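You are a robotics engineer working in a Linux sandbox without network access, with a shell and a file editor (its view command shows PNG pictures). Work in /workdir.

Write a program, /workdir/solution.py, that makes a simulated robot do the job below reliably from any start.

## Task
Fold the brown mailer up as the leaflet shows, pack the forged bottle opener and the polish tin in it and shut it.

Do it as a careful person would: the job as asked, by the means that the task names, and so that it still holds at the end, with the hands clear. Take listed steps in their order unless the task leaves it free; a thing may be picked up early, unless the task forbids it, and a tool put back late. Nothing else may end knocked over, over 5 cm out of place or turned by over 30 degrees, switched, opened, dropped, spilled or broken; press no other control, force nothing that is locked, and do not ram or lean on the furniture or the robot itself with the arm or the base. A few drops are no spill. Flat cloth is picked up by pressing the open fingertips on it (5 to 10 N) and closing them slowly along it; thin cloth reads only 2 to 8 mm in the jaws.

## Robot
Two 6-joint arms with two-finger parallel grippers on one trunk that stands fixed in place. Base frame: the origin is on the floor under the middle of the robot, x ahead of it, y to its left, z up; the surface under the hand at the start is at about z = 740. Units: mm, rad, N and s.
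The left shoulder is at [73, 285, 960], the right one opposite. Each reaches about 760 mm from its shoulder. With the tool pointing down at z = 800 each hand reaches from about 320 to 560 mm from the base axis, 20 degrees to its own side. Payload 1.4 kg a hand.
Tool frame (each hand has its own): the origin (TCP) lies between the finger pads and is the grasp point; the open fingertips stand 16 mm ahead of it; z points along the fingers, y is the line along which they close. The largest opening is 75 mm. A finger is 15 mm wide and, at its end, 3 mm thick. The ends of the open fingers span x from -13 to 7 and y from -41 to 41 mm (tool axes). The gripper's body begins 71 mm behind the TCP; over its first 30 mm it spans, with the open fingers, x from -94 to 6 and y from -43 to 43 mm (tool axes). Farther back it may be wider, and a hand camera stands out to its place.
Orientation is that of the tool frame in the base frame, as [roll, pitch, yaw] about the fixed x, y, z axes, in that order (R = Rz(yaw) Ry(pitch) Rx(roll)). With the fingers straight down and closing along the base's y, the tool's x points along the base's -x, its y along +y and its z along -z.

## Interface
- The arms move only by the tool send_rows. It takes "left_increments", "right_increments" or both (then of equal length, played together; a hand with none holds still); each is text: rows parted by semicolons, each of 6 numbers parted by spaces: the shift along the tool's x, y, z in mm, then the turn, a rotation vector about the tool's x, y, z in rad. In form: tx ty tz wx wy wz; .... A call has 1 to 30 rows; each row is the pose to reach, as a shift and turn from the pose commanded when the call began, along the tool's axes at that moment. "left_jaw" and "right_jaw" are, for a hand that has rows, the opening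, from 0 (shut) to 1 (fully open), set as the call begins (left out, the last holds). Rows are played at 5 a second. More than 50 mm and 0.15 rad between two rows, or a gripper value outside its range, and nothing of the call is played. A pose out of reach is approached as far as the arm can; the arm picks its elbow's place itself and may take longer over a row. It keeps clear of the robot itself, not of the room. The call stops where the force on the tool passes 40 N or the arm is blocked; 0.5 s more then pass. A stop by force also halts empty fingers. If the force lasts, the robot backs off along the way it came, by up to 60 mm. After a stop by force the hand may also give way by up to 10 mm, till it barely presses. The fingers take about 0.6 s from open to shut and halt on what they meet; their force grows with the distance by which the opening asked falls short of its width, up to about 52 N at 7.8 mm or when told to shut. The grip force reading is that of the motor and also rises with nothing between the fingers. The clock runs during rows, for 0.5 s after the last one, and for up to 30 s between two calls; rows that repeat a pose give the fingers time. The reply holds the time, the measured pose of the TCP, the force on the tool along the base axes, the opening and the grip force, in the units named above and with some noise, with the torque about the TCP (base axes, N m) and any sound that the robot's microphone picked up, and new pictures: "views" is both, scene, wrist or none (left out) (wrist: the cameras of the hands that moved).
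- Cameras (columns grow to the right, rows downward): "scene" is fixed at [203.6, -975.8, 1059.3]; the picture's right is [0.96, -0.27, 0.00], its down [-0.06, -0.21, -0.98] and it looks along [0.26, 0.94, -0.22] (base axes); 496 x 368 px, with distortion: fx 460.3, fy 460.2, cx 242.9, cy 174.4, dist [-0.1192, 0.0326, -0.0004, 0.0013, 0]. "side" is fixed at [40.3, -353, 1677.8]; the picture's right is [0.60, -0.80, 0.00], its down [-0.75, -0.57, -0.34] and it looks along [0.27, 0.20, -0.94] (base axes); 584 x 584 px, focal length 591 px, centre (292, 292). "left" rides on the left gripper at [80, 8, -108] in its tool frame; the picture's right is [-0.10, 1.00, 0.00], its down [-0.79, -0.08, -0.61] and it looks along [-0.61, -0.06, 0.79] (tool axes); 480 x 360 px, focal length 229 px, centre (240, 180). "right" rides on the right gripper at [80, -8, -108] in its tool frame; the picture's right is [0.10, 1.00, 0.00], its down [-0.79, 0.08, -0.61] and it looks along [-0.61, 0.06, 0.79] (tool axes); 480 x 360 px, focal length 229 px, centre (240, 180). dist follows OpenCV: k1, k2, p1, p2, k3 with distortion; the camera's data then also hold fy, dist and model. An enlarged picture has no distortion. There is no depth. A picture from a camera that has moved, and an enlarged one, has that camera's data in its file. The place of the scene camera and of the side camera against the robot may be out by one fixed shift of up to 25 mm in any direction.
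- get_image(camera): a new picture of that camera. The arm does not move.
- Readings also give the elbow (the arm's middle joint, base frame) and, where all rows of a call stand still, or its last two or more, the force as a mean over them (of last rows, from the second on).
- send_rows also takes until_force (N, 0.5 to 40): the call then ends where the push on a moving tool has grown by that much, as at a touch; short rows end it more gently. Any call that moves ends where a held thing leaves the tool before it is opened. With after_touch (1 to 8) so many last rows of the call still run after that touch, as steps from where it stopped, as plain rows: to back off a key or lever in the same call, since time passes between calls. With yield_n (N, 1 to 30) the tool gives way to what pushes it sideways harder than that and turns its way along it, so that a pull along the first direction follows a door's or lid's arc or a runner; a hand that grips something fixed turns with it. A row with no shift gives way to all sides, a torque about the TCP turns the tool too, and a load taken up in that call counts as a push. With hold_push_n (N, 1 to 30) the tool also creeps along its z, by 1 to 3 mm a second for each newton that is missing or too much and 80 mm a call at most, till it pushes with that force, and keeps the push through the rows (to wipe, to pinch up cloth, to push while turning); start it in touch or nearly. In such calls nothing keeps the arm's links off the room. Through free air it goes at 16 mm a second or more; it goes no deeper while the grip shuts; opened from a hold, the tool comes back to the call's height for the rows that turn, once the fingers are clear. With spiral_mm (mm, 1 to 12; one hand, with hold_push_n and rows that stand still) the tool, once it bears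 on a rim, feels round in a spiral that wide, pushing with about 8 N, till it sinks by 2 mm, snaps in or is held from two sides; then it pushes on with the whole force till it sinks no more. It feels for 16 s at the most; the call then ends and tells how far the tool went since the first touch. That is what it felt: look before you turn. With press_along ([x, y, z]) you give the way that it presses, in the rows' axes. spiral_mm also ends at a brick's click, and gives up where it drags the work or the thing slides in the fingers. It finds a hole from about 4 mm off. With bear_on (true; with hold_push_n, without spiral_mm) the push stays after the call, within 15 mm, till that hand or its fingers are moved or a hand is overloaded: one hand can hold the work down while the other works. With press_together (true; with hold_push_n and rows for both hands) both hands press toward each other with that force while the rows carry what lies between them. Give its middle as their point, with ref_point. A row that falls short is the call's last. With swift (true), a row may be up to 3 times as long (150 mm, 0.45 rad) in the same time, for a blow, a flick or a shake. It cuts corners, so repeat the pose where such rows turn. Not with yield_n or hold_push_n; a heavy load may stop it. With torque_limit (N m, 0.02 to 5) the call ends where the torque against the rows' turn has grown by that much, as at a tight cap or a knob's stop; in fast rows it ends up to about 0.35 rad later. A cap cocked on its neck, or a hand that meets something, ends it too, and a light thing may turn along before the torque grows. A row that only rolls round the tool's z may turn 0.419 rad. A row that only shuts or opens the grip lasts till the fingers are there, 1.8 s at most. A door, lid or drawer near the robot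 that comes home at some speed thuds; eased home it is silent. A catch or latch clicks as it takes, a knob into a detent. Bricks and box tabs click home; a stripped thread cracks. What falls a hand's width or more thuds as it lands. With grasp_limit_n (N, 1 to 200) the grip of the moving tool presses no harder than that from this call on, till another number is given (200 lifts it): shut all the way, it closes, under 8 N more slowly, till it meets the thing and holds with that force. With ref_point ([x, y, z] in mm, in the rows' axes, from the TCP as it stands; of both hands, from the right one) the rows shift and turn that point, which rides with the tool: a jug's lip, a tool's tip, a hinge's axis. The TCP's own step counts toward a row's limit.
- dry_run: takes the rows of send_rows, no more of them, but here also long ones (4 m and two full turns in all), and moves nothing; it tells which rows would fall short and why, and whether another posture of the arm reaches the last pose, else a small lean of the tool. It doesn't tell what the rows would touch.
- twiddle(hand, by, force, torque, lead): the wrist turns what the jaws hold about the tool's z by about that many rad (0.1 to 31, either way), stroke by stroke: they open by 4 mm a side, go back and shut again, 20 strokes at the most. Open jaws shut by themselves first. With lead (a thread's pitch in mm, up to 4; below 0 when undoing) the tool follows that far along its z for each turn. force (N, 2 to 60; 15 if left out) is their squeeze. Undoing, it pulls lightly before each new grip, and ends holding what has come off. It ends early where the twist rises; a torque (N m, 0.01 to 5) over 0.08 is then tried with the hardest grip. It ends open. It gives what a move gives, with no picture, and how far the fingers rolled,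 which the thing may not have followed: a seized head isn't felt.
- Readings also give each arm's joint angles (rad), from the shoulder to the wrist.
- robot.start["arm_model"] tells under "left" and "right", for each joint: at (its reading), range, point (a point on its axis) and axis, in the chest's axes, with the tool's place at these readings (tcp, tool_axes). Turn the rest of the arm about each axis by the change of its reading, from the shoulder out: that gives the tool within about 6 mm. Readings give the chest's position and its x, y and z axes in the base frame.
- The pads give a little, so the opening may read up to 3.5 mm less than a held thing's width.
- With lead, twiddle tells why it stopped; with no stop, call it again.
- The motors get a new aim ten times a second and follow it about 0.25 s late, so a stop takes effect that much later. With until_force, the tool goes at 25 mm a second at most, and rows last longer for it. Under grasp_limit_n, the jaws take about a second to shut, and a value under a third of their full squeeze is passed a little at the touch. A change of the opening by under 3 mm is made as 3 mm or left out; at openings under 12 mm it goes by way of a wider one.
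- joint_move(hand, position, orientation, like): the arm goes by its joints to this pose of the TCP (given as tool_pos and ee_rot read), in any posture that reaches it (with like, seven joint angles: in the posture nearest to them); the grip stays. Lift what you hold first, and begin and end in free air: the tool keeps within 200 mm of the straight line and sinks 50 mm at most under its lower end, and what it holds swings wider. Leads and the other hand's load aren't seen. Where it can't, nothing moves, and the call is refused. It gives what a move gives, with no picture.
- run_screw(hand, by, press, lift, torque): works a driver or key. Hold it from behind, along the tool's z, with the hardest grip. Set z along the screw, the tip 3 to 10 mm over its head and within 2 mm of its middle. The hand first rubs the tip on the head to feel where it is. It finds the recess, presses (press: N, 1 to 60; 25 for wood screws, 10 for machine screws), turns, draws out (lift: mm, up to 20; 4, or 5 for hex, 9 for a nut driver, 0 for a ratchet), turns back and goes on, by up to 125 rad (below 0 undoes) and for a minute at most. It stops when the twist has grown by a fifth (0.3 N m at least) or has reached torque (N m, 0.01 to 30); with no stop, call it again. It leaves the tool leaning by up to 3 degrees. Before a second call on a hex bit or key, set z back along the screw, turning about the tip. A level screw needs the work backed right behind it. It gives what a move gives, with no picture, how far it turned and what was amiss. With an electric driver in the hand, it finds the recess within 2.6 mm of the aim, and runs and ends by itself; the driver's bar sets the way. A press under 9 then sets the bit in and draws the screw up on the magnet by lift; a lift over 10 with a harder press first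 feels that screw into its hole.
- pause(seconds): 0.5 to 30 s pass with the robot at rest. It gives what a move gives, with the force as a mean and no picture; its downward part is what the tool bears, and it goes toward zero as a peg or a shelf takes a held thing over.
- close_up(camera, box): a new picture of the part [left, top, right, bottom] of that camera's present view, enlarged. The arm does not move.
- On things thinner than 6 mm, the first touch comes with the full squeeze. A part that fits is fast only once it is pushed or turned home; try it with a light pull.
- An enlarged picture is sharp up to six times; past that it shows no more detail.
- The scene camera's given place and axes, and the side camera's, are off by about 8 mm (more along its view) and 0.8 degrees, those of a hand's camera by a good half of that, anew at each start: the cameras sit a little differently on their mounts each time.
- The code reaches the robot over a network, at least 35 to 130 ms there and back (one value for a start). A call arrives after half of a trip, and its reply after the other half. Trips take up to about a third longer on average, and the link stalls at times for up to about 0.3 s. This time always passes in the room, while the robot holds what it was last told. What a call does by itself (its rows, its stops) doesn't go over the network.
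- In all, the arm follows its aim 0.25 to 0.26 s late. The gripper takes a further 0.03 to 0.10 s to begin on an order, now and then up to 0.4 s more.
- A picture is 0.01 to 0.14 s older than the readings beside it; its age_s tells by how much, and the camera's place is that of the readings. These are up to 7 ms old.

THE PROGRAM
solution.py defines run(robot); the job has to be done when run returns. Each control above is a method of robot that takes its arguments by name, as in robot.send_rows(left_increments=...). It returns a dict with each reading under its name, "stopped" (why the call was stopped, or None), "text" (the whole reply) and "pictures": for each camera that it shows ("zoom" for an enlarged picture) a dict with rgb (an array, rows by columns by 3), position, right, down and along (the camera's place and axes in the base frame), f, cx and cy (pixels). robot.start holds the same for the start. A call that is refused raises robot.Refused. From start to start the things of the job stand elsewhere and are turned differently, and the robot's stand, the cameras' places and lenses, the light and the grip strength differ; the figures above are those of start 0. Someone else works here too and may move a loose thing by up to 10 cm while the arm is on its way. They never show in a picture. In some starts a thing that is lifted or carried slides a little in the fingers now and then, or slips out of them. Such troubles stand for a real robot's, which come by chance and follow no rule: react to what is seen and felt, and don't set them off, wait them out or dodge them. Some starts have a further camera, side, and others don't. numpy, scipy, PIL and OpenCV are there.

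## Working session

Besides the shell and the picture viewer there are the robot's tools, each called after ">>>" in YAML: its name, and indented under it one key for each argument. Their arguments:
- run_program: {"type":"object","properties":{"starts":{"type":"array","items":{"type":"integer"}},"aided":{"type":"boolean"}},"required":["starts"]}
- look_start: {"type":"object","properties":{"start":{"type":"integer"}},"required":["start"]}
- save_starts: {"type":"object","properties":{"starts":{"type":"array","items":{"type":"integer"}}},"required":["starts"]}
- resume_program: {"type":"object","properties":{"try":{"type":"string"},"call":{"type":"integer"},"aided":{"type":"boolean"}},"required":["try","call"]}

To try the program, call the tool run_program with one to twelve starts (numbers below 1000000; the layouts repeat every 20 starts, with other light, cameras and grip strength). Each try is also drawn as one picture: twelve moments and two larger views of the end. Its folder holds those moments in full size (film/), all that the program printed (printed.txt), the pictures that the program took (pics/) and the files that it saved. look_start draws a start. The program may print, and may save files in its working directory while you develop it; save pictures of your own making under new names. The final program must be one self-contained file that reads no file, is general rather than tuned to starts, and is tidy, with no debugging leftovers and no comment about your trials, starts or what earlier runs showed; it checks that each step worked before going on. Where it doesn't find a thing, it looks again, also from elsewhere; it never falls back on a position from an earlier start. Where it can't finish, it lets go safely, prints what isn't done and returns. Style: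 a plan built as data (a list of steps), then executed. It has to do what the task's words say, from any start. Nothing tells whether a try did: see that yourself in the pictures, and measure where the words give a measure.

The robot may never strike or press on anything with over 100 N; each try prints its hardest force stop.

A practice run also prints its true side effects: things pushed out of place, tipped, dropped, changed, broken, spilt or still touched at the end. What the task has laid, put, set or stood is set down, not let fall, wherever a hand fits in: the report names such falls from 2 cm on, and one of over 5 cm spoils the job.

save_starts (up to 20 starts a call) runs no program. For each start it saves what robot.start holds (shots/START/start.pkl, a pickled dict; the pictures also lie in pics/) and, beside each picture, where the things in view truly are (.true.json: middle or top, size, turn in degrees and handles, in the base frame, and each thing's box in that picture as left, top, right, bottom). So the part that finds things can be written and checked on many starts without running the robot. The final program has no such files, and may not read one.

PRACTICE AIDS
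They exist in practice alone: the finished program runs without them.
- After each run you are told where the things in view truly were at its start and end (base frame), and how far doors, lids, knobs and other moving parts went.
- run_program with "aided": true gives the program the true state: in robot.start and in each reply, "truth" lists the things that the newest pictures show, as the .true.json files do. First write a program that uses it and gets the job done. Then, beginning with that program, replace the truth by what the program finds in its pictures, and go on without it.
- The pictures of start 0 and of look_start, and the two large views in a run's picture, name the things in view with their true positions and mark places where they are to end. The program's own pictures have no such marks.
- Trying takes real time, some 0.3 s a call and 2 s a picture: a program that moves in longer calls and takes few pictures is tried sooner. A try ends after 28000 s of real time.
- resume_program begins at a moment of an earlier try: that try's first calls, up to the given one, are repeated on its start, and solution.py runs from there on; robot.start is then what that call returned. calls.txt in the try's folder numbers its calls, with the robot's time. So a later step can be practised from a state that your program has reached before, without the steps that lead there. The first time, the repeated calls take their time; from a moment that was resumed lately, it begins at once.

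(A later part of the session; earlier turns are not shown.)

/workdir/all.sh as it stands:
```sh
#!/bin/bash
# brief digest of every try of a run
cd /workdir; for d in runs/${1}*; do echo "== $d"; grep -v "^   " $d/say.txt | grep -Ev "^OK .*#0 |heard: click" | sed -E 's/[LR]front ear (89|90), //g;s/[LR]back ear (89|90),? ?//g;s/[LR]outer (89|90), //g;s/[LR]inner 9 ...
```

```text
truly, at the start (base frame, mm): brown mailer middle [508.0, 122.0, 741.0], turned 79.0 degrees; forged bottle opener middle [523.0, -261.0, 750.0], turned -133.0 degrees; brown mailer inside top [504.0, 123.0, 743.0], turned 79.0 degrees; polish tin middle [617.0, 431.0, 750.0], turned -136.0 degrees; brown mailer right lid wing middle [366.0, 258.0, 741.0], turned to 0.0 degrees (shut 90.0, open 0.0); brown mailer right back ear middle [451.0, 255.0, 741.0], turned to 0.0 degrees (shut 90.0, open 0.0); brown mailer right inner wall middle [544.0, 303.0, 741.0], turned to 0.0 degrees (shut 90.0, open 0.0); brown mailer right wall top middle [538.0, 274.0, 741.0], turned to 0.0 degrees (shut 90.0, open 0.0)
truly, at the end (base frame, mm): brown mailer middle [342.0, -68.0, 781.0], turned -91.0 degrees; forged bottle opener middle [384.0, -378.0, 750.0], turned -135.0 degrees; brown mailer inside top [346.0, -68.0, 779.0], turned -91.0 degrees; polish tin middle [617.0, 431.0, 750.0], turned -136.0 degrees; brown mailer right inner wall middle [356.0, -241.0, 798.0], turned to 25.1 degrees (shut 90.0, open 0.0); brown mailer right front ear middle [334.0, -162.0, 828.0], turned to 91.8 degrees (shut 90.0, open 0.0); brown mailer right wall top middle [341.0, -223.0, 782.0], turned to 27.9 degrees (shut 90.0, open 0.0); brown mailer right outer wall middle [340.0, -193.0, 781.0], turned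 to 0.2 degrees (shut 90.0, open 0.0); brown mailer left inner wall middle [364.0, 102.0, 800.0], turned to 29.7 degrees (shut 90.0, open 0.0); brown mailer right back ear middle [407.0, -164.0, 767.0], turned to 90.9 degrees (shut 90.0, open 0.0); brown mailer left wall top middle [348.0, 86.0, 783.0], turned to 26.6 degrees (shut 90.0, open 0.0); brown mailer front wall middle [315.0, -68.0, 841.0], turned to 78.7 degrees (shut 90.0, open 0.0); brown mailer left front ear middle [337.0, 30.0, 828.0], turned to 82.6 degrees (shut 90.0, open 0.0); brown mailer left outer wall middle [345.0, 57.0, 781.0], turned to 2.1 degrees (shut 90.0, open 0.0); brown mailer right lid wing middle [491.0, -177.0, 742.0], turned to 0.3 degrees (shut 90.0, open 0.0); brown mailer left back ear middle [411.0, 32.0, 766.0], turned to 76.4 degrees (shut 90.0, open 0.0)
truly, parts that move: brown mailer right lid wing turns from 90 (shut) to 0 (open) degrees: 0 at the start, 0 to 0.5 on the way, 0.3 at the end; brown mailer right back ear turns from 90 (shut) to 0 (open) degrees: 0 at the start, 0 to 153.2 on the way, 90.9 at the end; brown mailer right inner wall turns from 90 (shut) to 0 (open) degrees: 0 at the start, -0.6 to 56.7 on the way, 25.1 at the end; brown mailer right wall top turns from 90 (shut) to 0 (open) degrees: 0 at the start, -0.3 to 60.7 on the way, 27.9 at the end; brown mailer tuck flap turns from 90 (shut) to 0 (open) degrees: -0 at the start, -0 to 0.6 on the way, 0 at the end; brown mailer lid turns from 90 (shut) to 0 (open) degrees: -0 at the start, -0.8 to 0.3 on the way, -0.1 at the end; brown mailer back wall turns from 90 (shut) to 0 (open) degrees: -0 at the start, -0.1 to 90.1 on the way, 43.1 at the end; brown mailer left lid wing turns from 90 (shut) to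 0 (open) degrees: 0 at the start, 0 to 0.4 on the way, 0.3 at the end

start 8: the program ran to its end; ended at 358 s after 130 calls; force stops 0; side effects: none; picture: runs/091_start8/film.png
truly, at the start (base frame, mm): brown mailer middle [374.0, 99.0, 741.0], turned -58.0 degrees; forged bottle opener middle [540.0, -219.0, 750.0], turned 145.0 degrees; brown mailer inside top [378.0, 101.0, 743.0], turned -58.0 degrees; polish tin middle [710.0, 210.0, 750.0], turned 165.0 degrees; brown mailer left outer wall middle [307.0, 204.0, 741.0], turned to -0.0 degrees (shut 90.0, open 0.0); brown mailer left wall top middle [291.0, 229.0, 741.0], turned to 0.0 degrees (shut 90.0, open 0.0); brown mailer left back ear middle [379.0, 243.0, 741.0], turned to 0.0 degrees (shut 90.0, open 0.0); brown mailer left inner wall middle [276.0, 254.0, 741.0], turned to 0.0 degrees (shut 90.0, open 0.0); brown mailer left front ear middle [241.0, 156.0, 741.0], turned to -0.0 degrees (shut 90.0, open 0.0); brown mailer back wall middle [445.0, 143.0, 741.0], turned to -0.0 degrees (shut 90.0, open 0.0); brown mailer left lid wing middle [457.0, 277.0, 741.0], turned to 0.0 degrees (shut 90.0, open 0.0); brown mailer front wall middle [305.0, 54.0, 741.0], turned to 0.0 degrees (shut 90.0, open 0.0); brown mailer lid middle [513.0, 187.0, 741.0], turned to -0.0 degrees (shut 90.0, open 0.0); brown mailer right outer wall middle [441.0, -7.0, 741.0], turned to -0.0 degrees (shut 90.0, open 0.0); brown mailer right back ear middle [507.0, 41.0, 741.0], turned to 0.0 degrees (shut 90.0, open 0.0); brown mailer tuck flap middle [579.0, 228.0, 741.0], turned to -0.0 degrees (shut 90.0, open 0.0)
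truly, at the end (base frame, mm): brown mailer middle [374.0, 99.0, 741.0], turned -58.0 degrees; forged bottle opener middle [392.0, -375.0, 750.0], turned 149.0 degrees; brown mailer inside top [378.0, 101.0, 743.0], turned -58.0 degrees; polish tin middle [710.0, 210.0, 750.0], turned 165.0 degrees; brown mailer left lid wing middle [457.0, 277.0, 741.0], turned to 0.0 degrees (shut 90.0, open 0.0); brown mailer left back ear middle [379.0, 243.0, 741.0], turned to 0.0 degrees (shut 90.0, open 0.0); brown mailer lid middle [513.0, 187.0, 741.0], turned to -0.0 degrees (shut 90.0, open 0.0); brown mailer left outer wall middle [307.0, 204.0, 741.0], turned to -0.0 degrees (shut 90.0, open 0.0); brown mailer back wall middle [445.0, 143.0, 741.0], turned to -0.0 degrees (shut 90.0, open 0.0); brown mailer left wall top middle [291.0, 229.0, 741.0], turned to 0.0 degrees (shut 90.0, open 0.0); brown mailer left inner wall middle [276.0, 254.0, 741.0], turned to 0.0 degrees (shut 90.0, open 0.0); brown mailer tuck flap middle [579.0, 228.0, 741.0], turned to -0.0 degrees (shut 90.0, open 0.0); brown mailer left front ear middle [241.0, 156.0, 741.0], turned to -0.0 degrees (shut 90.0, open 0.0); brown mailer right lid wing middle [571.0, 98.0, 741.0], turned to 0.0 degrees (shut 90.0, open 0.0); brown mailer right back ear middle [507.0, 41.0, 741.0], turned to 0.0 degrees (shut 90.0, open 0.0); brown mailer front wall middle [305.0, 54.0, 741.0], turned to 0.0 degrees (shut 90.0, open 0.0)
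truly, parts that move: brown mailer left outer wall turns from 90 (shut) to 0 (open) degrees: -0 at the start, -0 to -0 on the way, -0 at the end; brown mailer left wall top turns from 90 (shut) to 0 (open) degrees: 0 at the start, 0 to 0 on the way, 0 at the end; brown mailer left back ear turns from 90 (shut) to 0 (open) degrees: 0 at the start, 0 to 0 on the way, 0 at the end; brown mailer left inner wall turns from 90 (shut) to 0 (open) degrees: 0 at the start, 0 to 0 on the way, 0 at the end; brown mailer left front ear turns from 90 (shut) to 0 (open) degrees: -0 at the start, -0 to -0 on the way, -0 at the end; brown mailer back wall turns from 90 (shut) to 0 (open) degrees: -0 at the start, -0 to -0 on the way, -0 at the end; brown mailer left lid wing turns from 90 (shut) to 0 (open) degrees: 0 at the start, 0 to 0 on the way, 0 at the end; brown mailer front wall turns from 90 (shut) to 0 (open) degrees: 0 at the start, 0 to 0 on the way, 0 at the end

start 9: the program ran to its end; ended at 748 s after 356 calls; force stops 0; side effects: none; picture: runs/091_start9/film.png
truly, at the start (base frame, mm): brown mailer middle [349.0, 1.0, 741.0], turned -55.0 degrees; forged bottle opener middle [564.0, -407.0, 750.0], turned -67.0 degrees; brown mailer inside top [353.0, 3.0, 743.0], turned -55.0 degrees; polish tin middle [275.0, 334.0, 750.0], turned 74.0 degrees; brown mailer right front ear middle [351.0, -144.0, 741.0], turned to -0.0 degrees (shut 90.0, open 0.0); brown mailer left outer wall middle [278.0, 103.0, 741.0], turned to -0.0 degrees (shut 90.0, open 0.0); brown mailer left wall top middle [261.0, 128.0, 741.0], turned to 0.0 degrees (shut 90.0, open 0.0); brown mailer left front ear middle [214.0, 52.0, 741.0], turned to -0.0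 degrees (shut 90.0, open 0.0); brown mailer left inner wall middle [244.0, 152.0, 741.0], turned to 0.0 degrees (shut 90.0, open 0.0); brown mailer front wall middle [281.0, -47.0, 741.0], turned to 0.0 degrees (shut 90.0, open 0.0); brown mailer left back ear middle [348.0, 145.0, 741.0], turned to 0.0 degrees (shut 90.0, open 0.0); brown mailer right outer wall middle [421.0, -102.0, 741.0], turned to -0.0 degrees (shut 90.0, open 0.0); brown mailer right wall top middle [438.0, -127.0, 741.0], turned to 0.0 degrees (shut 90.0, open 0.0); brown mailer right inner wall middle [454.0, -151.0, 741.0], turned to 0.0 degrees (shut 90.0, open 0.0); brown mailer back wall middle [418.0, 48.0, 741.0], turned to -0.0 degrees (shut 90.0, open 0.0); brown mailer left lid wing middle [425.0, 182.0, 741.0], turned to 0.0 degrees (shut 90.0, open 0.0)
truly, at the end (base frame, mm): brown mailer middle [343.0, -65.0, 781.0], turned -91.0 degrees; forged bottle opener middle [391.0, -379.0, 750.0], turned -69.0 degrees; brown mailer inside top [347.0, -65.0, 779.0], turned -91.0 degrees; polish tin middle [275.0, 334.0, 750.0], turned 74.0 degrees; brown mailer right inner wall middle [356.0, -238.0, 799.0], turned to 24.1 degrees (shut 90.0, open 0.0); brown mailer right front ear middle [334.0, -159.0, 828.0], turned to 91.0 degrees (shut 90.0, open 0.0); brown mailer right wall top middle [341.0, -219.0, 782.0], turned to 28.7 degrees (shut 90.0, open 0.0); brown mailer right outer wall middle [340.0, -190.0, 781.0], turned to 0.1 degrees (shut 90.0, open 0.0); brown mailer left inner wall middle [365.0, 106.0, 801.0], turned to 27.6 degrees (shut 90.0, open 0.0); brown mailer right back ear middle [407.0, -160.0, 767.0], turned to 90.9 degrees (shut 90.0, open 0.0); brown mailer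 left wall top middle [349.0, 90.0, 784.0], turned to 27.9 degrees (shut 90.0, open 0.0); brown mailer front wall middle [316.0, -64.0, 842.0], turned to 79.1 degrees (shut 90.0, open 0.0); brown mailer left front ear middle [338.0, 33.0, 828.0], turned to 84.0 degrees (shut 90.0, open 0.0); brown mailer left outer wall middle [346.0, 60.0, 782.0], turned to 2.3 degrees (shut 90.0, open 0.0); brown mailer right lid wing middle [491.0, -174.0, 742.0], turned to 0.2 degrees (shut 90.0, open 0.0); brown mailer left back ear middle [411.0, 35.0, 766.0], turned to 76.0 degrees (shut 90.0, open 0.0)
truly, parts that move: brown mailer right front ear turns from 90 (shut) to 0 (open) degrees: -0 at the start, -5.2 to 159.5 on the way, 91 at the end; brown mailer left outer wall turns from 90 (shut) to 0 (open) degrees: -0 at the start, -0.2 to 4.9 on the way, 2.3 at the end; brown mailer left wall top turns from 90 (shut) to 0 (open) degrees: 0 at the start, -0.2 to 59.9 on the way, 27.9 at the end; brown mailer left front ear turns from 90 (shut) to 0 (open) degrees: -0 at the start, -5.2 to 160.1 on the way, 84 at the end; brown mailer left inner wall turns from 90 (shut) to 0 (open) degrees: 0 at the start, -0.4 to 61.5 on the way, 27.6 at the end; brown mailer front wall turns from 90 (shut) to 0 (open) degrees: 0 at the start, 0 to 138.4 on the way, 79.1 at the end; brown mailer left back ear turns from 90 (shut) to 0 (open) degrees: 0 at the start, -0.1 to 154.3 on the way, 76 at the end; brown mailer right outer wall turns from 90 (shut) to 0 (open) degrees: -0 at the start, -0.2 to 4.5 on the way, 0.1 at the end

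start 11: the program ran to its end; ended at 883 s after 435 calls; force stops 1, the hardest at 44 N; side effects: none; picture: runs/091_start11/film.png
truly, at the start (base frame, mm): brown mailer middle [401.0, 85.0, 741.0], turned 75.0 degrees; forged bottle opener middle [366.0, -226.0, 750.0], turned 132.0 degrees; brown mailer inside top [397.0, 86.0, 743.0], turned 75.0 degrees; polish tin middle [342.0, 327.0, 750.0], turned 123.0 degrees; brown mailer left back ear middle [291.0, -10.0, 741.0], turned to 0.0 degrees (shut 90.0, open 0.0); brown mailer left lid wing middle [213.0, 25.0, 741.0], turned to 0.0 degrees (shut 90.0, open 0.0); brown mailer left wall top middle [361.0, -64.0, 741.0], turned to 0.0 degrees (shut 90.0, open 0.0); brown mailer left outer wall middle [369.0, -36.0, 741.0], turned to -0.0 degrees (shut 90.0, open 0.0); brown mailer left inner wall middle [354.0, -93.0, 741.0], turned to 0.0 degrees (shut 90.0, open 0.0); brown mailer back wall middle [320.0, 107.0, 741.0], turned to -0.0 degrees (shut 90.0, open 0.0); brown mailer lid middle [242.0, 127.0, 741.0], turned to -0.0 degrees (shut 90.0, open 0.0); brown mailer left front ear middle [449.0, -51.0, 741.0], turned to -0.0 degrees (shut 90.0, open 0.0); brown mailer tuck flap middle [167.0, 147.0, 741.0], turned to -0.0 degrees (shut 90.0, open 0.0); brown mailer front wall middle [481.0, 64.0, 741.0], turned to 0.0 degrees (shut 90.0, open 0.0); brown mailer right lid wing middle [268.0, 230.0, 741.0], turned to 0.0 degrees (shut 90.0, open 0.0); brown mailer right back ear middle [352.0, 222.0, 741.0], turned to 0.0 degrees (shut 90.0, open 0.0)
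truly, at the end (base frame, mm): brown mailer middle [385.0, -2.0, 770.0], turned -89.0 degrees; forged bottle opener middle [380.0, -373.0, 750.0], turned 134.0 degrees; brown mailer inside top [389.0, -2.0, 769.0], turned -89.0 degrees; polish tin middle [417.0, 393.0, 750.0], turned 133.0 degrees; brown mailer left inner wall middle [394.0, 170.0, 791.0], turned to 27.9 degrees (shut 90.0, open 0.0); brown mailer right inner wall middle [400.0, -174.0, 791.0], turned to 27.0 degrees (shut 90.0, open 0.0); brown mailer left front ear middle [365.0, 94.0, 812.0], turned to 85.3 degrees (shut 90.0, open 0.0); brown mailer left wall top middle [383.0, 152.0, 771.0], turned to 27.4 degrees (shut 90.0, open 0.0); brown mailer right wall top middle [388.0, -157.0, 771.0], turned to 28.9 degrees (shut 90.0, open 0.0); brown mailer right front ear middle [369.0, -95.0, 812.0], turned to 94.8 degrees (shut 90.0, open 0.0); brown mailer right outer wall middle [387.0, -127.0, 770.0], turned to 0.1 degrees (shut 90.0, open 0.0); brown mailer left outer wall middle [382.0, 123.0, 770.0], turned to 0.5 degrees (shut 90.0, open 0.0); brown mailer left back ear middle [450.0, 99.0, 772.0], turned to 77.4 degrees (shut 90.0, open 0.0); brown mailer right back ear middle [453.0, -95.0, 772.0], turned to 91.8 degrees (shut 90.0, open 0.0); brown mailer front wall middle [344.0, -3.0, 822.0], turned to 81.2 degrees (shut 90.0, open 0.0); brown mailer left lid wing middle [537.0, 107.0, 771.0], turned to 0.4 degrees (shut 90.0, open 0.0)
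truly, parts that move: brown mailer left back ear turns from 90 (shut) to 0 (open) degrees: 0 at the start, -0.1 to 155.3 on the way, 77.4 at the end; brown mailer left lid wing turns from 90 (shut) to 0 (open) degrees: 0 at the start, 0 to 0.6 on the way, 0.4 at the end; brown mailer left wall top turns from 90 (shut) to 0 (open) degrees: 0 at the start, -0.2 to 59.5 on the way, 27.4 at the end; brown mailer left outer wall turns from 90 (shut) to 0 (open) degrees: -0 at the start, -0.2 to 3.7 on the way, 0.5 at the end; brown mailer left inner wall turns from 90 (shut) to 0 (open) degrees: 0 at the start, 0 to 61.6 on the way, 27.9 at the end; brown mailer back wall turns from 90 (shut) to 0 (open) degrees: -0 at the start, -0.4 to 90.2 on the way, 44.5 at the end; brown mailer lid turns from 90 (shut) to 0 (open) degrees: -0 at the start, -0.9 to 0.4 on the way, -0.1 at the end; brown mailer left front ear turns from 90 (shut) to 0 (open) degrees: -0 at the start, -5.1 to 160 on the way, 85.3 at the end

start 12: the program ran to its end; ended at 184 s after 109 calls; force stops 0; side effects: none; picture: runs/091_start12/film.png
truly, at the start (base frame, mm): brown mailer middle [346.0, -82.0, 741.0], turned -125.0 degrees; forged bottle opener middle [357.0, -339.0, 750.0], turned 31.0 degrees; brown mailer inside top [349.0, -84.0, 743.0], turned -125.0 degrees; polish tin middle [316.0, 227.0, 750.0], turned 65.0 degrees; brown mailer right back ear middle [345.0, -227.0, 741.0], turned to 0.0 degrees (shut 90.0, open 0.0); brown mailer right lid wing middle [422.0, -263.0, 741.0], turned to 0.0 degrees (shut 90.0, open 0.0); brown mailer right inner wall middle [241.0, -233.0, 741.0], turned to 0.0 degrees (shut 90.0, open 0.0); brown mailer right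 wall top middle [258.0, -209.0, 741.0], turned to 0.0 degrees (shut 90.0, open 0.0); brown mailer right outer wall middle [275.0, -184.0, 741.0], turned to -0.0 degrees (shut 90.0, open 0.0); brown mailer front wall middle [278.0, -35.0, 741.0], turned to 0.0 degrees (shut 90.0, open 0.0); brown mailer left front ear middle [347.0, 63.0, 741.0], turned to -0.0 degrees (shut 90.0, open 0.0); brown mailer back wall middle [414.0, -129.0, 741.0], turned to -0.0 degrees (shut 90.0, open 0.0); brown mailer lid middle [481.0, -175.0, 741.0], turned to -0.0 degrees (shut 90.0, open 0.0); brown mailer right front ear middle [211.0, -134.0, 741.0], turned to -0.0 degrees (shut 90.0, open 0.0); brown mailer left outer wall middle [417.0, 21.0, 741.0], turned to -0.0 degrees (shut 90.0, open 0.0); brown mailer left wall top middle [434.0, 46.0, 741.0], turned to 0.0 degrees (shut 90.0, open 0.0)
truly, at the end (base frame, mm): brown mailer middle [346.0, -82.0, 741.0], turned -125.0 degrees; forged bottle opener middle [395.0, -371.0, 750.0], turned 35.0 degrees; brown mailer inside top [349.0, -84.0, 743.0], turned -125.0 degrees; polish tin middle [316.0, 227.0, 750.0], turned 65.0 degrees; brown mailer right inner wall middle [241.0, -233.0, 741.0], turned to 0.0 degrees (shut 90.0, open 0.0); brown mailer right back ear middle [345.0, -227.0, 741.0], turned to 0.0 degrees (shut 90.0, open 0.0); brown mailer right wall top middle [258.0, -209.0, 741.0], turned to 0.0 degrees (shut 90.0, open 0.0); brown mailer right outer wall middle [275.0, -184.0, 741.0], turned to -0.0 degrees (shut 90.0, open 0.0); brown mailer right lid wing middle [422.0, -263.0, 741.0], turned to 0.0 degrees (shut 90.0, open 0.0); brown mailer right front ear middle [211.0, -134.0, 741.0], turned to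 -0.0 degrees (shut 90.0, open 0.0); brown mailer back wall middle [414.0, -129.0, 741.0], turned to -0.0 degrees (shut 90.0, open 0.0); brown mailer lid middle [481.0, -175.0, 741.0], turned to -0.0 degrees (shut 90.0, open 0.0); brown mailer left front ear middle [347.0, 63.0, 741.0], turned to -0.0 degrees (shut 90.0, open 0.0); brown mailer front wall middle [278.0, -35.0, 741.0], turned to 0.0 degrees (shut 90.0, open 0.0); brown mailer tuck flap middle [545.0, -219.0, 741.0], turned to -0.0 degrees (shut 90.0, open 0.0); brown mailer left inner wall middle [451.0, 70.0, 741.0], turned to 0.0 degrees (shut 90.0, open 0.0)
truly, parts that move: brown mailer right back ear turns from 90 (shut) to 0 (open) degrees: 0 at the start, 0 to 0 on the way, 0 at the end; brown mailer right lid wing turns from 90 (shut) to 0 (open) degrees: 0 at the start, 0 to 0 on the way, 0 at the end; brown mailer right inner wall turns from 90 (shut) to 0 (open) degrees: 0 at the start, 0 to 0 on the way, 0 at the end; brown mailer right wall top turns from 90 (shut) to 0 (open) degrees: 0 at the start, 0 to 0 on the way, 0 at the end; brown mailer right outer wall turns from 90 (shut) to 0 (open) degrees: -0 at the start, -0 to -0 on the way, -0 at the end; brown mailer front wall turns from 90 (shut) to 0 (open) degrees: 0 at the start, 0 to 0 on the way, 0 at the end; brown mailer left front ear turns from 90 (shut) to 0 (open) degrees: -0 at the start, -0 to -0 on the way, -0 at the end; brown mailer back wall turns from 90 (shut) to 0 (open) degrees: -0 at the start, -0 to -0 on the way, -0 at the end

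start 18: the program ran to its end; ended at 113 s after 55 calls; force stops 0; side effects: none; picture: runs/091_start18/film.png
truly, at the start (base frame, mm): brown mailer middle [315.0, 104.0, 741.0], turned -107.0 degrees; forged bottle opener middle [204.0, -232.0, 750.0], turned -86.0 degrees; brown mailer inside top [319.0, 103.0, 743.0], turned -107.0 degrees; polish tin middle [509.0, 340.0, 750.0], turned -7.0 degrees; brown mailer right back ear middle [359.0, -34.0, 741.0], turned to 0.0 degrees (shut 90.0, open 0.0); brown mailer right inner wall middle [262.0, -72.0, 741.0], turned to 0.0 degrees (shut 90.0, open 0.0); brown mailer right wall top middle [270.0, -44.0, 741.0], turned to 0.0 degrees (shut 90.0, open 0.0); brown mailer right outer wall middle [279.0, -16.0, 741.0], turned to -0.0 degrees (shut 90.0, open 0.0); brown mailer right lid wing middle [443.0, -46.0, 741.0], turned to 0.0 degrees (shut 90.0, open 0.0); brown mailer right front ear middle [202.0, 13.0, 741.0], turned to -0.0 degrees (shut 90.0, open 0.0); brown mailer back wall middle [395.0, 80.0, 741.0], turned to -0.0 degrees (shut 90.0, open 0.0); brown mailer lid middle [473.0, 56.0, 741.0], turned to -0.0 degrees (shut 90.0, open 0.0); brown mailer front wall middle [236.0, 128.0, 741.0], turned to 0.0 degrees (shut 90.0, open 0.0); brown mailer tuck flap middle [547.0, 34.0, 741.0], turned to -0.0 degrees (shut 90.0, open 0.0); brown mailer left back ear middle [428.0, 195.0, 741.0], turned to 0.0 degrees (shut 90.0, open 0.0); brown mailer left lid wing middle [505.0, 158.0, 741.0], turned to 0.0 degrees (shut 90.0, open 0.0)
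truly, at the end (base frame, mm): brown mailer middle [315.0, 104.0, 741.0], turned -107.0 degrees; forged bottle opener middle [194.0, -230.0, 750.0], turned -86.0 degrees; brown mailer inside top [319.0, 103.0, 743.0], turned -107.0 degrees; polish tin middle [509.0, 340.0, 750.0], turned -7.0 degrees; brown mailer left front ear middle [271.0, 242.0, 741.0], turned to -0.0 degrees (shut 90.0, open 0.0); brown mailer left inner wall middle [368.0, 280.0, 741.0], turned to 0.0 degrees (shut 90.0, open 0.0); brown mailer left wall top middle [360.0, 252.0, 741.0], turned to 0.0 degrees (shut 90.0, open 0.0); brown mailer left outer wall middle [351.0, 224.0, 741.0], turned to -0.0 degrees (shut 90.0, open 0.0); brown mailer left back ear middle [428.0, 195.0, 741.0], turned to 0.0 degrees (shut 90.0, open 0.0); brown mailer front wall middle [236.0, 128.0, 741.0], turned to 0.0 degrees (shut 90.0, open 0.0); brown mailer back wall middle [395.0, 80.0, 741.0], turned to -0.0 degrees (shut 90.0, open 0.0); brown mailer left lid wing middle [505.0, 158.0, 741.0], turned to 0.0 degrees (shut 90.0, open 0.0); brown mailer right inner wall middle [262.0, -72.0, 741.0], turned to 0.0 degrees (shut 90.0, open 0.0); brown mailer lid middle [473.0, 56.0, 741.0], turned to -0.0 degrees (shut 90.0, open 0.0); brown mailer right front ear middle [202.0, 13.0, 741.0], turned to -0.0 degrees (shut 90.0, open 0.0); brown mailer right outer wall middle [279.0, -16.0, 741.0], turned to -0.0 degrees (shut 90.0, open 0.0)
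truly, parts that move: brown mailer right back ear turns from 90 (shut) to 0 (open) degrees: 0 at the start, 0 to 0 on the way, 0 at the end; brown mailer right inner wall turns from 90 (shut) to 0 (open) degrees: 0 at the start, 0 to 0 on the way, 0 at the end; brown mailer right wall top turns from 90 (shut) to 0 (open) degrees: 0 at the start, 0 to 0 on the way, 0 at the end; brown mailer right outer wall turns from 90 (shut) to 0 (open) degrees: -0 at the start, -0 to -0 on the way, -0 at the end; brown mailer right lid wing turns from 90 (shut) to 0 (open) degrees: 0 at the start, 0 to 0 on the way, 0 at the end; brown mailer right front ear turns from 90 (shut) to 0 (open) degrees: -0 at the start, -0 to -0 on the way, -0 at the end; brown mailer back wall turns from 90 (shut) to 0 (open) degrees: -0 at the start, -0 to -0 on the way, -0 at the end; brown mailer lid turns from 90 (shut) to 0 (open) degrees: -0 at the start, -0 to -0 on the way, -0 at the end

start 19: the program ran to its end; ended at 878 s after 443 calls; force stops 0; side effects: none; picture: runs/091_start19/film.png
truly, at the start (base frame, mm): brown mailer middle [286.0, -60.0, 741.0], turned -116.0 degrees; forged bottle opener middle [241.0, -283.0, 750.0], turned 164.0 degrees; brown mailer inside top [289.0, -61.0, 743.0], turned -116.0 degrees; polish tin middle [398.0, 396.0, 750.0], turned 135.0 degrees; brown mailer left inner wall middle [366.0, 106.0, 741.0], turned to 0.0 degrees (shut 90.0, open 0.0); brown mailer right back ear middle [307.0, -203.0, 741.0], turned to 0.0 degrees (shut 90.0, open 0.0); brown mailer back wall middle [360.0, -96.0, 741.0], turned to -0.0 degrees (shut 90.0, open 0.0); brown mailer right lid wing middle [388.0, -227.0, 741.0], turned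 to 0.0 degrees (shut 90.0, open 0.0); brown mailer lid middle [434.0, -131.0, 741.0], turned to -0.0 degrees (shut 90.0, open 0.0); brown mailer left wall top middle [353.0, 80.0, 741.0], turned to 0.0 degrees (shut 90.0, open 0.0); brown mailer left outer wall middle [340.0, 53.0, 741.0], turned to 0.0 degrees (shut 90.0, open 0.0); brown mailer left front ear middle [264.0, 84.0, 741.0], turned to -0.0 degrees (shut 90.0, open 0.0); brown mailer right outer wall middle [231.0, -172.0, 741.0], turned to -0.0 degrees (shut 90.0, open 0.0); brown mailer tuck flap middle [504.0, -165.0, 741.0], turned to -0.0 degrees (shut 90.0, open 0.0); brown mailer right wall top middle [218.0, -199.0, 741.0], turned to 0.0 degrees (shut 90.0, open 0.0); brown mailer left back ear middle [411.0, 13.0, 741.0], turned to 0.0 degrees (shut 90.0, open 0.0)
truly, at the end (base frame, mm): brown mailer middle [384.0, -7.0, 741.0], turned -88.0 degrees; forged bottle opener middle [391.0, -372.0, 750.0], turned 163.0 degrees; brown mailer inside top [388.0, -7.0, 743.0], turned -88.0 degrees; polish tin middle [398.0, 396.0, 750.0], turned 135.0 degrees; brown mailer left inner wall middle [378.0, 163.0, 770.0], turned to 24.9 degrees (shut 90.0, open 0.0); brown mailer right inner wall middle [391.0, -179.0, 767.0], turned to 25.6 degrees (shut 90.0, open 0.0); brown mailer right front ear middle [352.0, -102.0, 770.0], turned to 94.1 degrees (shut 90.0, open 0.0); brown mailer left wall top middle [378.0, 147.0, 746.0], turned to 30.9 degrees (shut 90.0, open 0.0); brown mailer right wall top middle [391.0, -162.0, 744.0], turned to 29.7 degrees (shut 90.0, open 0.0); brown mailer left front ear middle [345.0, 89.0, 770.0], turned to 83.5 degrees (shut 90.0, open 0.0); brown mailer right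 outer wall middle [389.0, -132.0, 742.0], turned to 0.5 degrees (shut 90.0, open 0.0); brown mailer left outer wall middle [379.0, 118.0, 743.0], turned to 2.4 degrees (shut 90.0, open 0.0); brown mailer left back ear middle [437.0, 97.0, 776.0], turned to 73.9 degrees (shut 90.0, open 0.0); brown mailer right back ear middle [444.0, -99.0, 777.0], turned to 92.4 degrees (shut 90.0, open 0.0); brown mailer left lid wing middle [512.0, 104.0, 820.0], turned to -1.4 degrees (shut 90.0, open 0.0); brown mailer right lid wing middle [520.0, -108.0, 821.0], turned to 0.1 degrees (shut 90.0, open 0.0)
truly, parts that move: brown mailer left inner wall turns from 90 (shut) to 0 (open) degrees: 0 at the start, -0.5 to 56.4 on the way, 24.9 at the end; brown mailer right back ear turns from 90 (shut) to 0 (open) degrees: 0 at the start, -0.1 to 155.5 on the way, 92.4 at the end; brown mailer back wall turns from 90 (shut) to 0 (open) degrees: -0 at the start, -0 to 91.5 on the way, 46.4 at the end; brown mailer right lid wing turns from 90 (shut) to 0 (open) degrees: 0 at the start, 0 to 0.1 on the way, 0.1 at the end; brown mailer lid turns from 90 (shut) to 0 (open) degrees: -0 at the start, -1.5 to 7.9 on the way, 0 at the end; brown mailer left wall top turns from 90 (shut) to 0 (open) degrees: 0 at the start, -0.3 to 65 on the way, 30.9 at the end; brown mailer left outer wall turns from 90 (shut) to 0 (open) degrees: 0 at the start, -0.2 to 3.1 on the way, 2.4 at the end; brown mailer left front ear turns from 90 (shut) to 0 (open) degrees: -0 at the start, -3.1 to 160.2 on the way, 83.5 at the end
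```

```bash
cd /workdir; ./all.sh 091 150
```

```text
== runs/091_start0
NOT park t #0 n=27
 TROUBLE bring_home 126 right : row 7 (row 7: the arm would meet the other arm; sho ['bring_home:1431', 'drag_blank:1465']
NOT bring_home #0 n=135 0.79 [291 -26 -94.] Lrim 49/28 Linner 2/27 Rrim 37/29
 TROUBLE bring_home 137 right : row 7 (row 7: the arm would meet the other arm; sho ['bring_home:1431', 'drag_blank:1465']
OK bring_home #1 n=146 0.79 [291 -25 -94.] Lrim 49/28 Linner 1/27 Rrim 40/29 Rinner 16/23
 TROUBLE bring_home 192 right : row 7 (row 7: the arm would meet the other arm; sho ['bring_home:1431', 'drag_blank:1465']
 TROUBLE bring_home 217 right : row 7 (row 7: the arm would meet the other arm; sho ['bring_home:1431', 'drag_blank:1465']
NOT bring_home #0 n=226 0.81 [292 -26 -93.] Lrim 49/28 Linner 5/27 Rrim 50/29 Rinner 10/23
 TROUBLE bring_home 228 right : row 7 (row 7: the arm would meet the other arm; sho ['bring_home:1431', 'drag_blank:1465']
NOT bring_home #1 n=237 0.81 [292 -26 -93.] Lrim 48/28 Linner 5/27 Rrim 50/29 Rinner 8/23
 TROUBLE bring_home 239 right : row 7 (row 7: the arm would meet the other arm; sho ['bring_home:1431', 'drag_blank:1465']
NOT bring_home #2 n=248 0.80 [292 -26 -93.] Lrim 48/28 Linner 5/27 Router -6/0 Rrim 51/29 Rinner 9/23
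 TROUBLE bring_home 250 right : row 7 (row 7: the arm would meet the other arm; sho ['bring_home:1431', 'drag_blank:1465']
NOT bring_home #3 n=259 0.81 [292 -26 -93.] Lrim 48/28 Linner 5/27 Rrim 52/29 Rinner 7/23
 TROUBLE bring_home 261 right : row 7 (row 7: the arm would meet the other arm; sho ['bring_home:1431', 'drag_blank:1465']
NOT bring_home #4 n=270 0.81 [293 -26 -93.] Lrim 48/28 Linner 5/27 Rrim 52/29 Rinner 7/23
 TROUBLE bring_home 272 right : row 7 (row 7: the arm would meet the other arm; sho ['bring_home:1431', 'drag_blank:1465']
OK bring_home #5 n=281 0.81 [292 -26 -94.] Lrim 49/28 Linner 5/27 Router -6/0 Rrim 53/29 Rinner 6/23
 TROUBLE raise_back 286 stopped in row 13 (right hand): 41 N ['raise_back:1569', 'move_both:991']
FAILED the mailer is not to be seen
real 883 s [301, -26, 757] -93 16 | back 16, Linner 27, Lrim 28, Rinner 23, Rrim 29
== runs/091_start1
NOT park o #0 n=23
NOT bring_home #0 n=36 0.88 [320 9 -93.]
OK bring_home #1 n=46 0.90 [311 5 -90.]
NOT roll_first_side #0 n=301 0.86 [390 -15 -90.] back 46/45 Louter 1/0 Lrim 64/29 Linner -16/26 Rrim 56/28 Rinner -0/27
NOT roll_first_side #1 n=353 0.81 [395 -6 -88.] back 46/45 Louter 1/0 Lrim 68/29 Linner -21/26 Rrim 56/28 Rinner 2/27
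NOT roll_first_side #2 n=397 0.81 [391 -8 -85.] back 47/46 Louter 1/-0 Lrim 73/29 Linner -27/26 Rrim 56/27 Rinner 4/27
FAILED the mailer is not to be seen
real 1551 s [393, -23, 781] -82 44 | back 44, front 80, Lback ear 78, Lfront ear 86, Linner 26, Lrim 29, Rback ear 92, Rfront ear 93, Rinner 27, Rrim 
== runs/091_start11
NOT park o #0 n=24
 TROUBLE park t 36 the tin is not in the hand ['park:1369']
NOT park t #0 n=42
NOT bring_home #0 n=59 0.91 [413 -52 31.]
NOT bring_home #1 n=73 0.91 [364 -76 -10.]
NOT bring_home #2 n=87 0.86 [315 -44 -54.]
NOT bring_home #3 n=100 0.90 [305 -8 -84.]
OK bring_home #4 n=110 0.89 [303 -1 -89.]
 TROUBLE lift_back_ear l 197 stopped in row 3 (right hand): 44 N ['lift_back_ear:1524', 'press:1068']
NOT lift_back_ear l #0 n=204 0.82 [305 -2 -89.] Lback ear 2/1 Lrim 50/27 Linner 1/27 Rrim 54/29 Rinner -1/27
OK lift_back_ear l #1 n=219 0.82 [306 -2 -89.] Lback ear 26/23 Lrim 51/27 Linner 1/27 Rrim 54/29 Rinner -1/27
NOT roll_first_side #0 n=377 0.78 [369 -15 -89.] back 46/45 Lfront ear 92/85 Louter 1/0 Lrim 50/27 Linner 1/28 Rrim 56/29 Rinner 0/27
FAILED the mailer is not to be seen
real 1539 s [385, -2, 770] -89 29 | back 44, front 81, Lback ear 77, Lfront ear 85, Linner 28, Lrim 27, Rback ear 92, Rfront ear 95, Rinner 27, Rrim 2
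== runs/091_start12
NOT park o #0 n=24
NOT park o #1 n=40
NOT park o #2 n=56
FAILED could not put the opener aside
real 236 s [346, -82, 741] -125 0 | 
== runs/091_start18
 TROUBLE park o 20 the opener is not in the hand ['park:1369']
NOT park o #0 n=26
 TROUBLE park o 31 the opener cannot be taken where it lies []
NOT park o #1 n=35 opener [ 192 -231 -84.] true [194.0, -230.0, 750.0] -86.0 0
 TROUBLE park o 35 the opener cannot be taken where it lies []
NOT park o #2 n=39 opener [ 192 -231 -84.] true [194.0, -230.0, 750.0] -86.0 0
FAILED could not put the opener aside
real 153 s [315, 104, 741] -107 0 | 
== runs/091_start19
NOT park o #0 n=30
NOT roll_first_side #0 n=299 0.74 [377 -15 -89.] back 45/45 Lfront ear 90/82 Louter 1/0 Lrim 67/31 Linner -19/25 Rrim 51/30 Rinner 0/26
NOT roll_first_side #1 n=343 0.79 [371 -17 -88.] back 46/46 Louter 2/1 Lrim 72/31 Linner -26/25 Rrim 51/30 Rinner 1/26
NOT roll_first_side #2 n=387 0.77 [366 -20 -86.] back 46/46 Louter 3/0 Lrim 73/31 Linner -29/25 Rrim 51/30 Rinner 1/26
NOT roll_first_side #3 n=439 0.75 [381 -7 -88.] back 46/46 Louter 7/2 Lrim 79/31 Linner -41/25 Rrim 51/30 Rinner 0/26
FAILED could not roll the left wall in
real 1532 s [384, -7, 741] -88 0 | back 46, front 81, Lback ear 74, Lfront ear 84, Linner 25, Louter 2, Lrim 31, Rback ear 92, Rfront ear 94, Rinner 2
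== runs/091_start3
NOT bring_home #0 n=22 0.92 [318 -14 -92.]
OK bring_home #1 n=32 0.91 [309 -3 -91.]
NOT roll_first_side #0 n=286 0.74 [375 -10 -90.] back 45/45 Louter 8/2 Lrim 59/28 Linner -18/27 Rrim 53/31 Rinner 2/22
FAILED the mailer is not to be seen
real 1300 s [349, -60, 780] -89 43 | back 43, front 79, Lback ear 81, Lfront ear 82, Linner 27, Louter 3, Lrim 28, Rback ear 92, Rfront ear 92, Rinner
== runs/091_start6
NOT bring_home #0 n=24 0.89 [425 -58 33.]
NOT park o #0 n=39
NOT bring_home #1 n=54 0.93 [357 -71 -11.]
NOT bring_home #2 n=68 0.91 [316 -43 -57.]
NOT bring_home #3 n=81 0.87 [306 -9 -85.]
OK bring_home #4 n=91 0.88 [307 -1 -89.]
NOT roll_first_side #0 n=345 0.79 [375 -13 -90.] back 45/45 Louter 6/2 Lrim 46/27 Linner -0/30 Rrim 52/28 Rinner 4/25
FAILED the mailer is not to be seen
real 1350 s [342, -68, 781] -91 43 | back 43, front 79, Lback ear 76, Lfront ear 83, Linner 30, Louter 2, Lrim 27, Rback ear 91, Rfront ear 92, Rinner
== runs/091_start8
NOT park o #0 n=25
 TROUBLE park t 42 the tin is not where it was seen []
NOT park t #0 n=46 tin [714 208 -1.] true [710.0, 210.0, 750.0] 165.0 0
 TROUBLE park t 58 the tin is not where it was seen []
NOT park t #1 n=62 tin [713 207 0.] true [710.0, 210.0, 750.0] 165.0 0
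NOT park t #2 n=78 tin [715 207 -3.] true [710.0, 210.0, 750.0] 165.0 0
FAILED could not put the tin aside
real 467 s [374, 99, 741] -58 0 | 
== runs/091_start9
NOT park o #0 n=25
NOT bring_home #0 n=41 0.90 [313 -7 -85.]
OK bring_home #1 n=51 0.89 [306 -1 -89.]
NOT roll_first_side #0 n=306 0.75 [373 -15 -91.] back 45/45 Louter 4/2 Lrim 48/28 Linner -1/28 Rrim 44/29 Rinner 12/24
FAILED the mailer is not to be seen
real 1327 s [343, -65, 781] -91 44 | back 44, front 79, Lback ear 76, Lfront ear 84, Linner 28, Louter 2, Lrim 28, Rback ear 91, Rfront ear 91, Rinner
```

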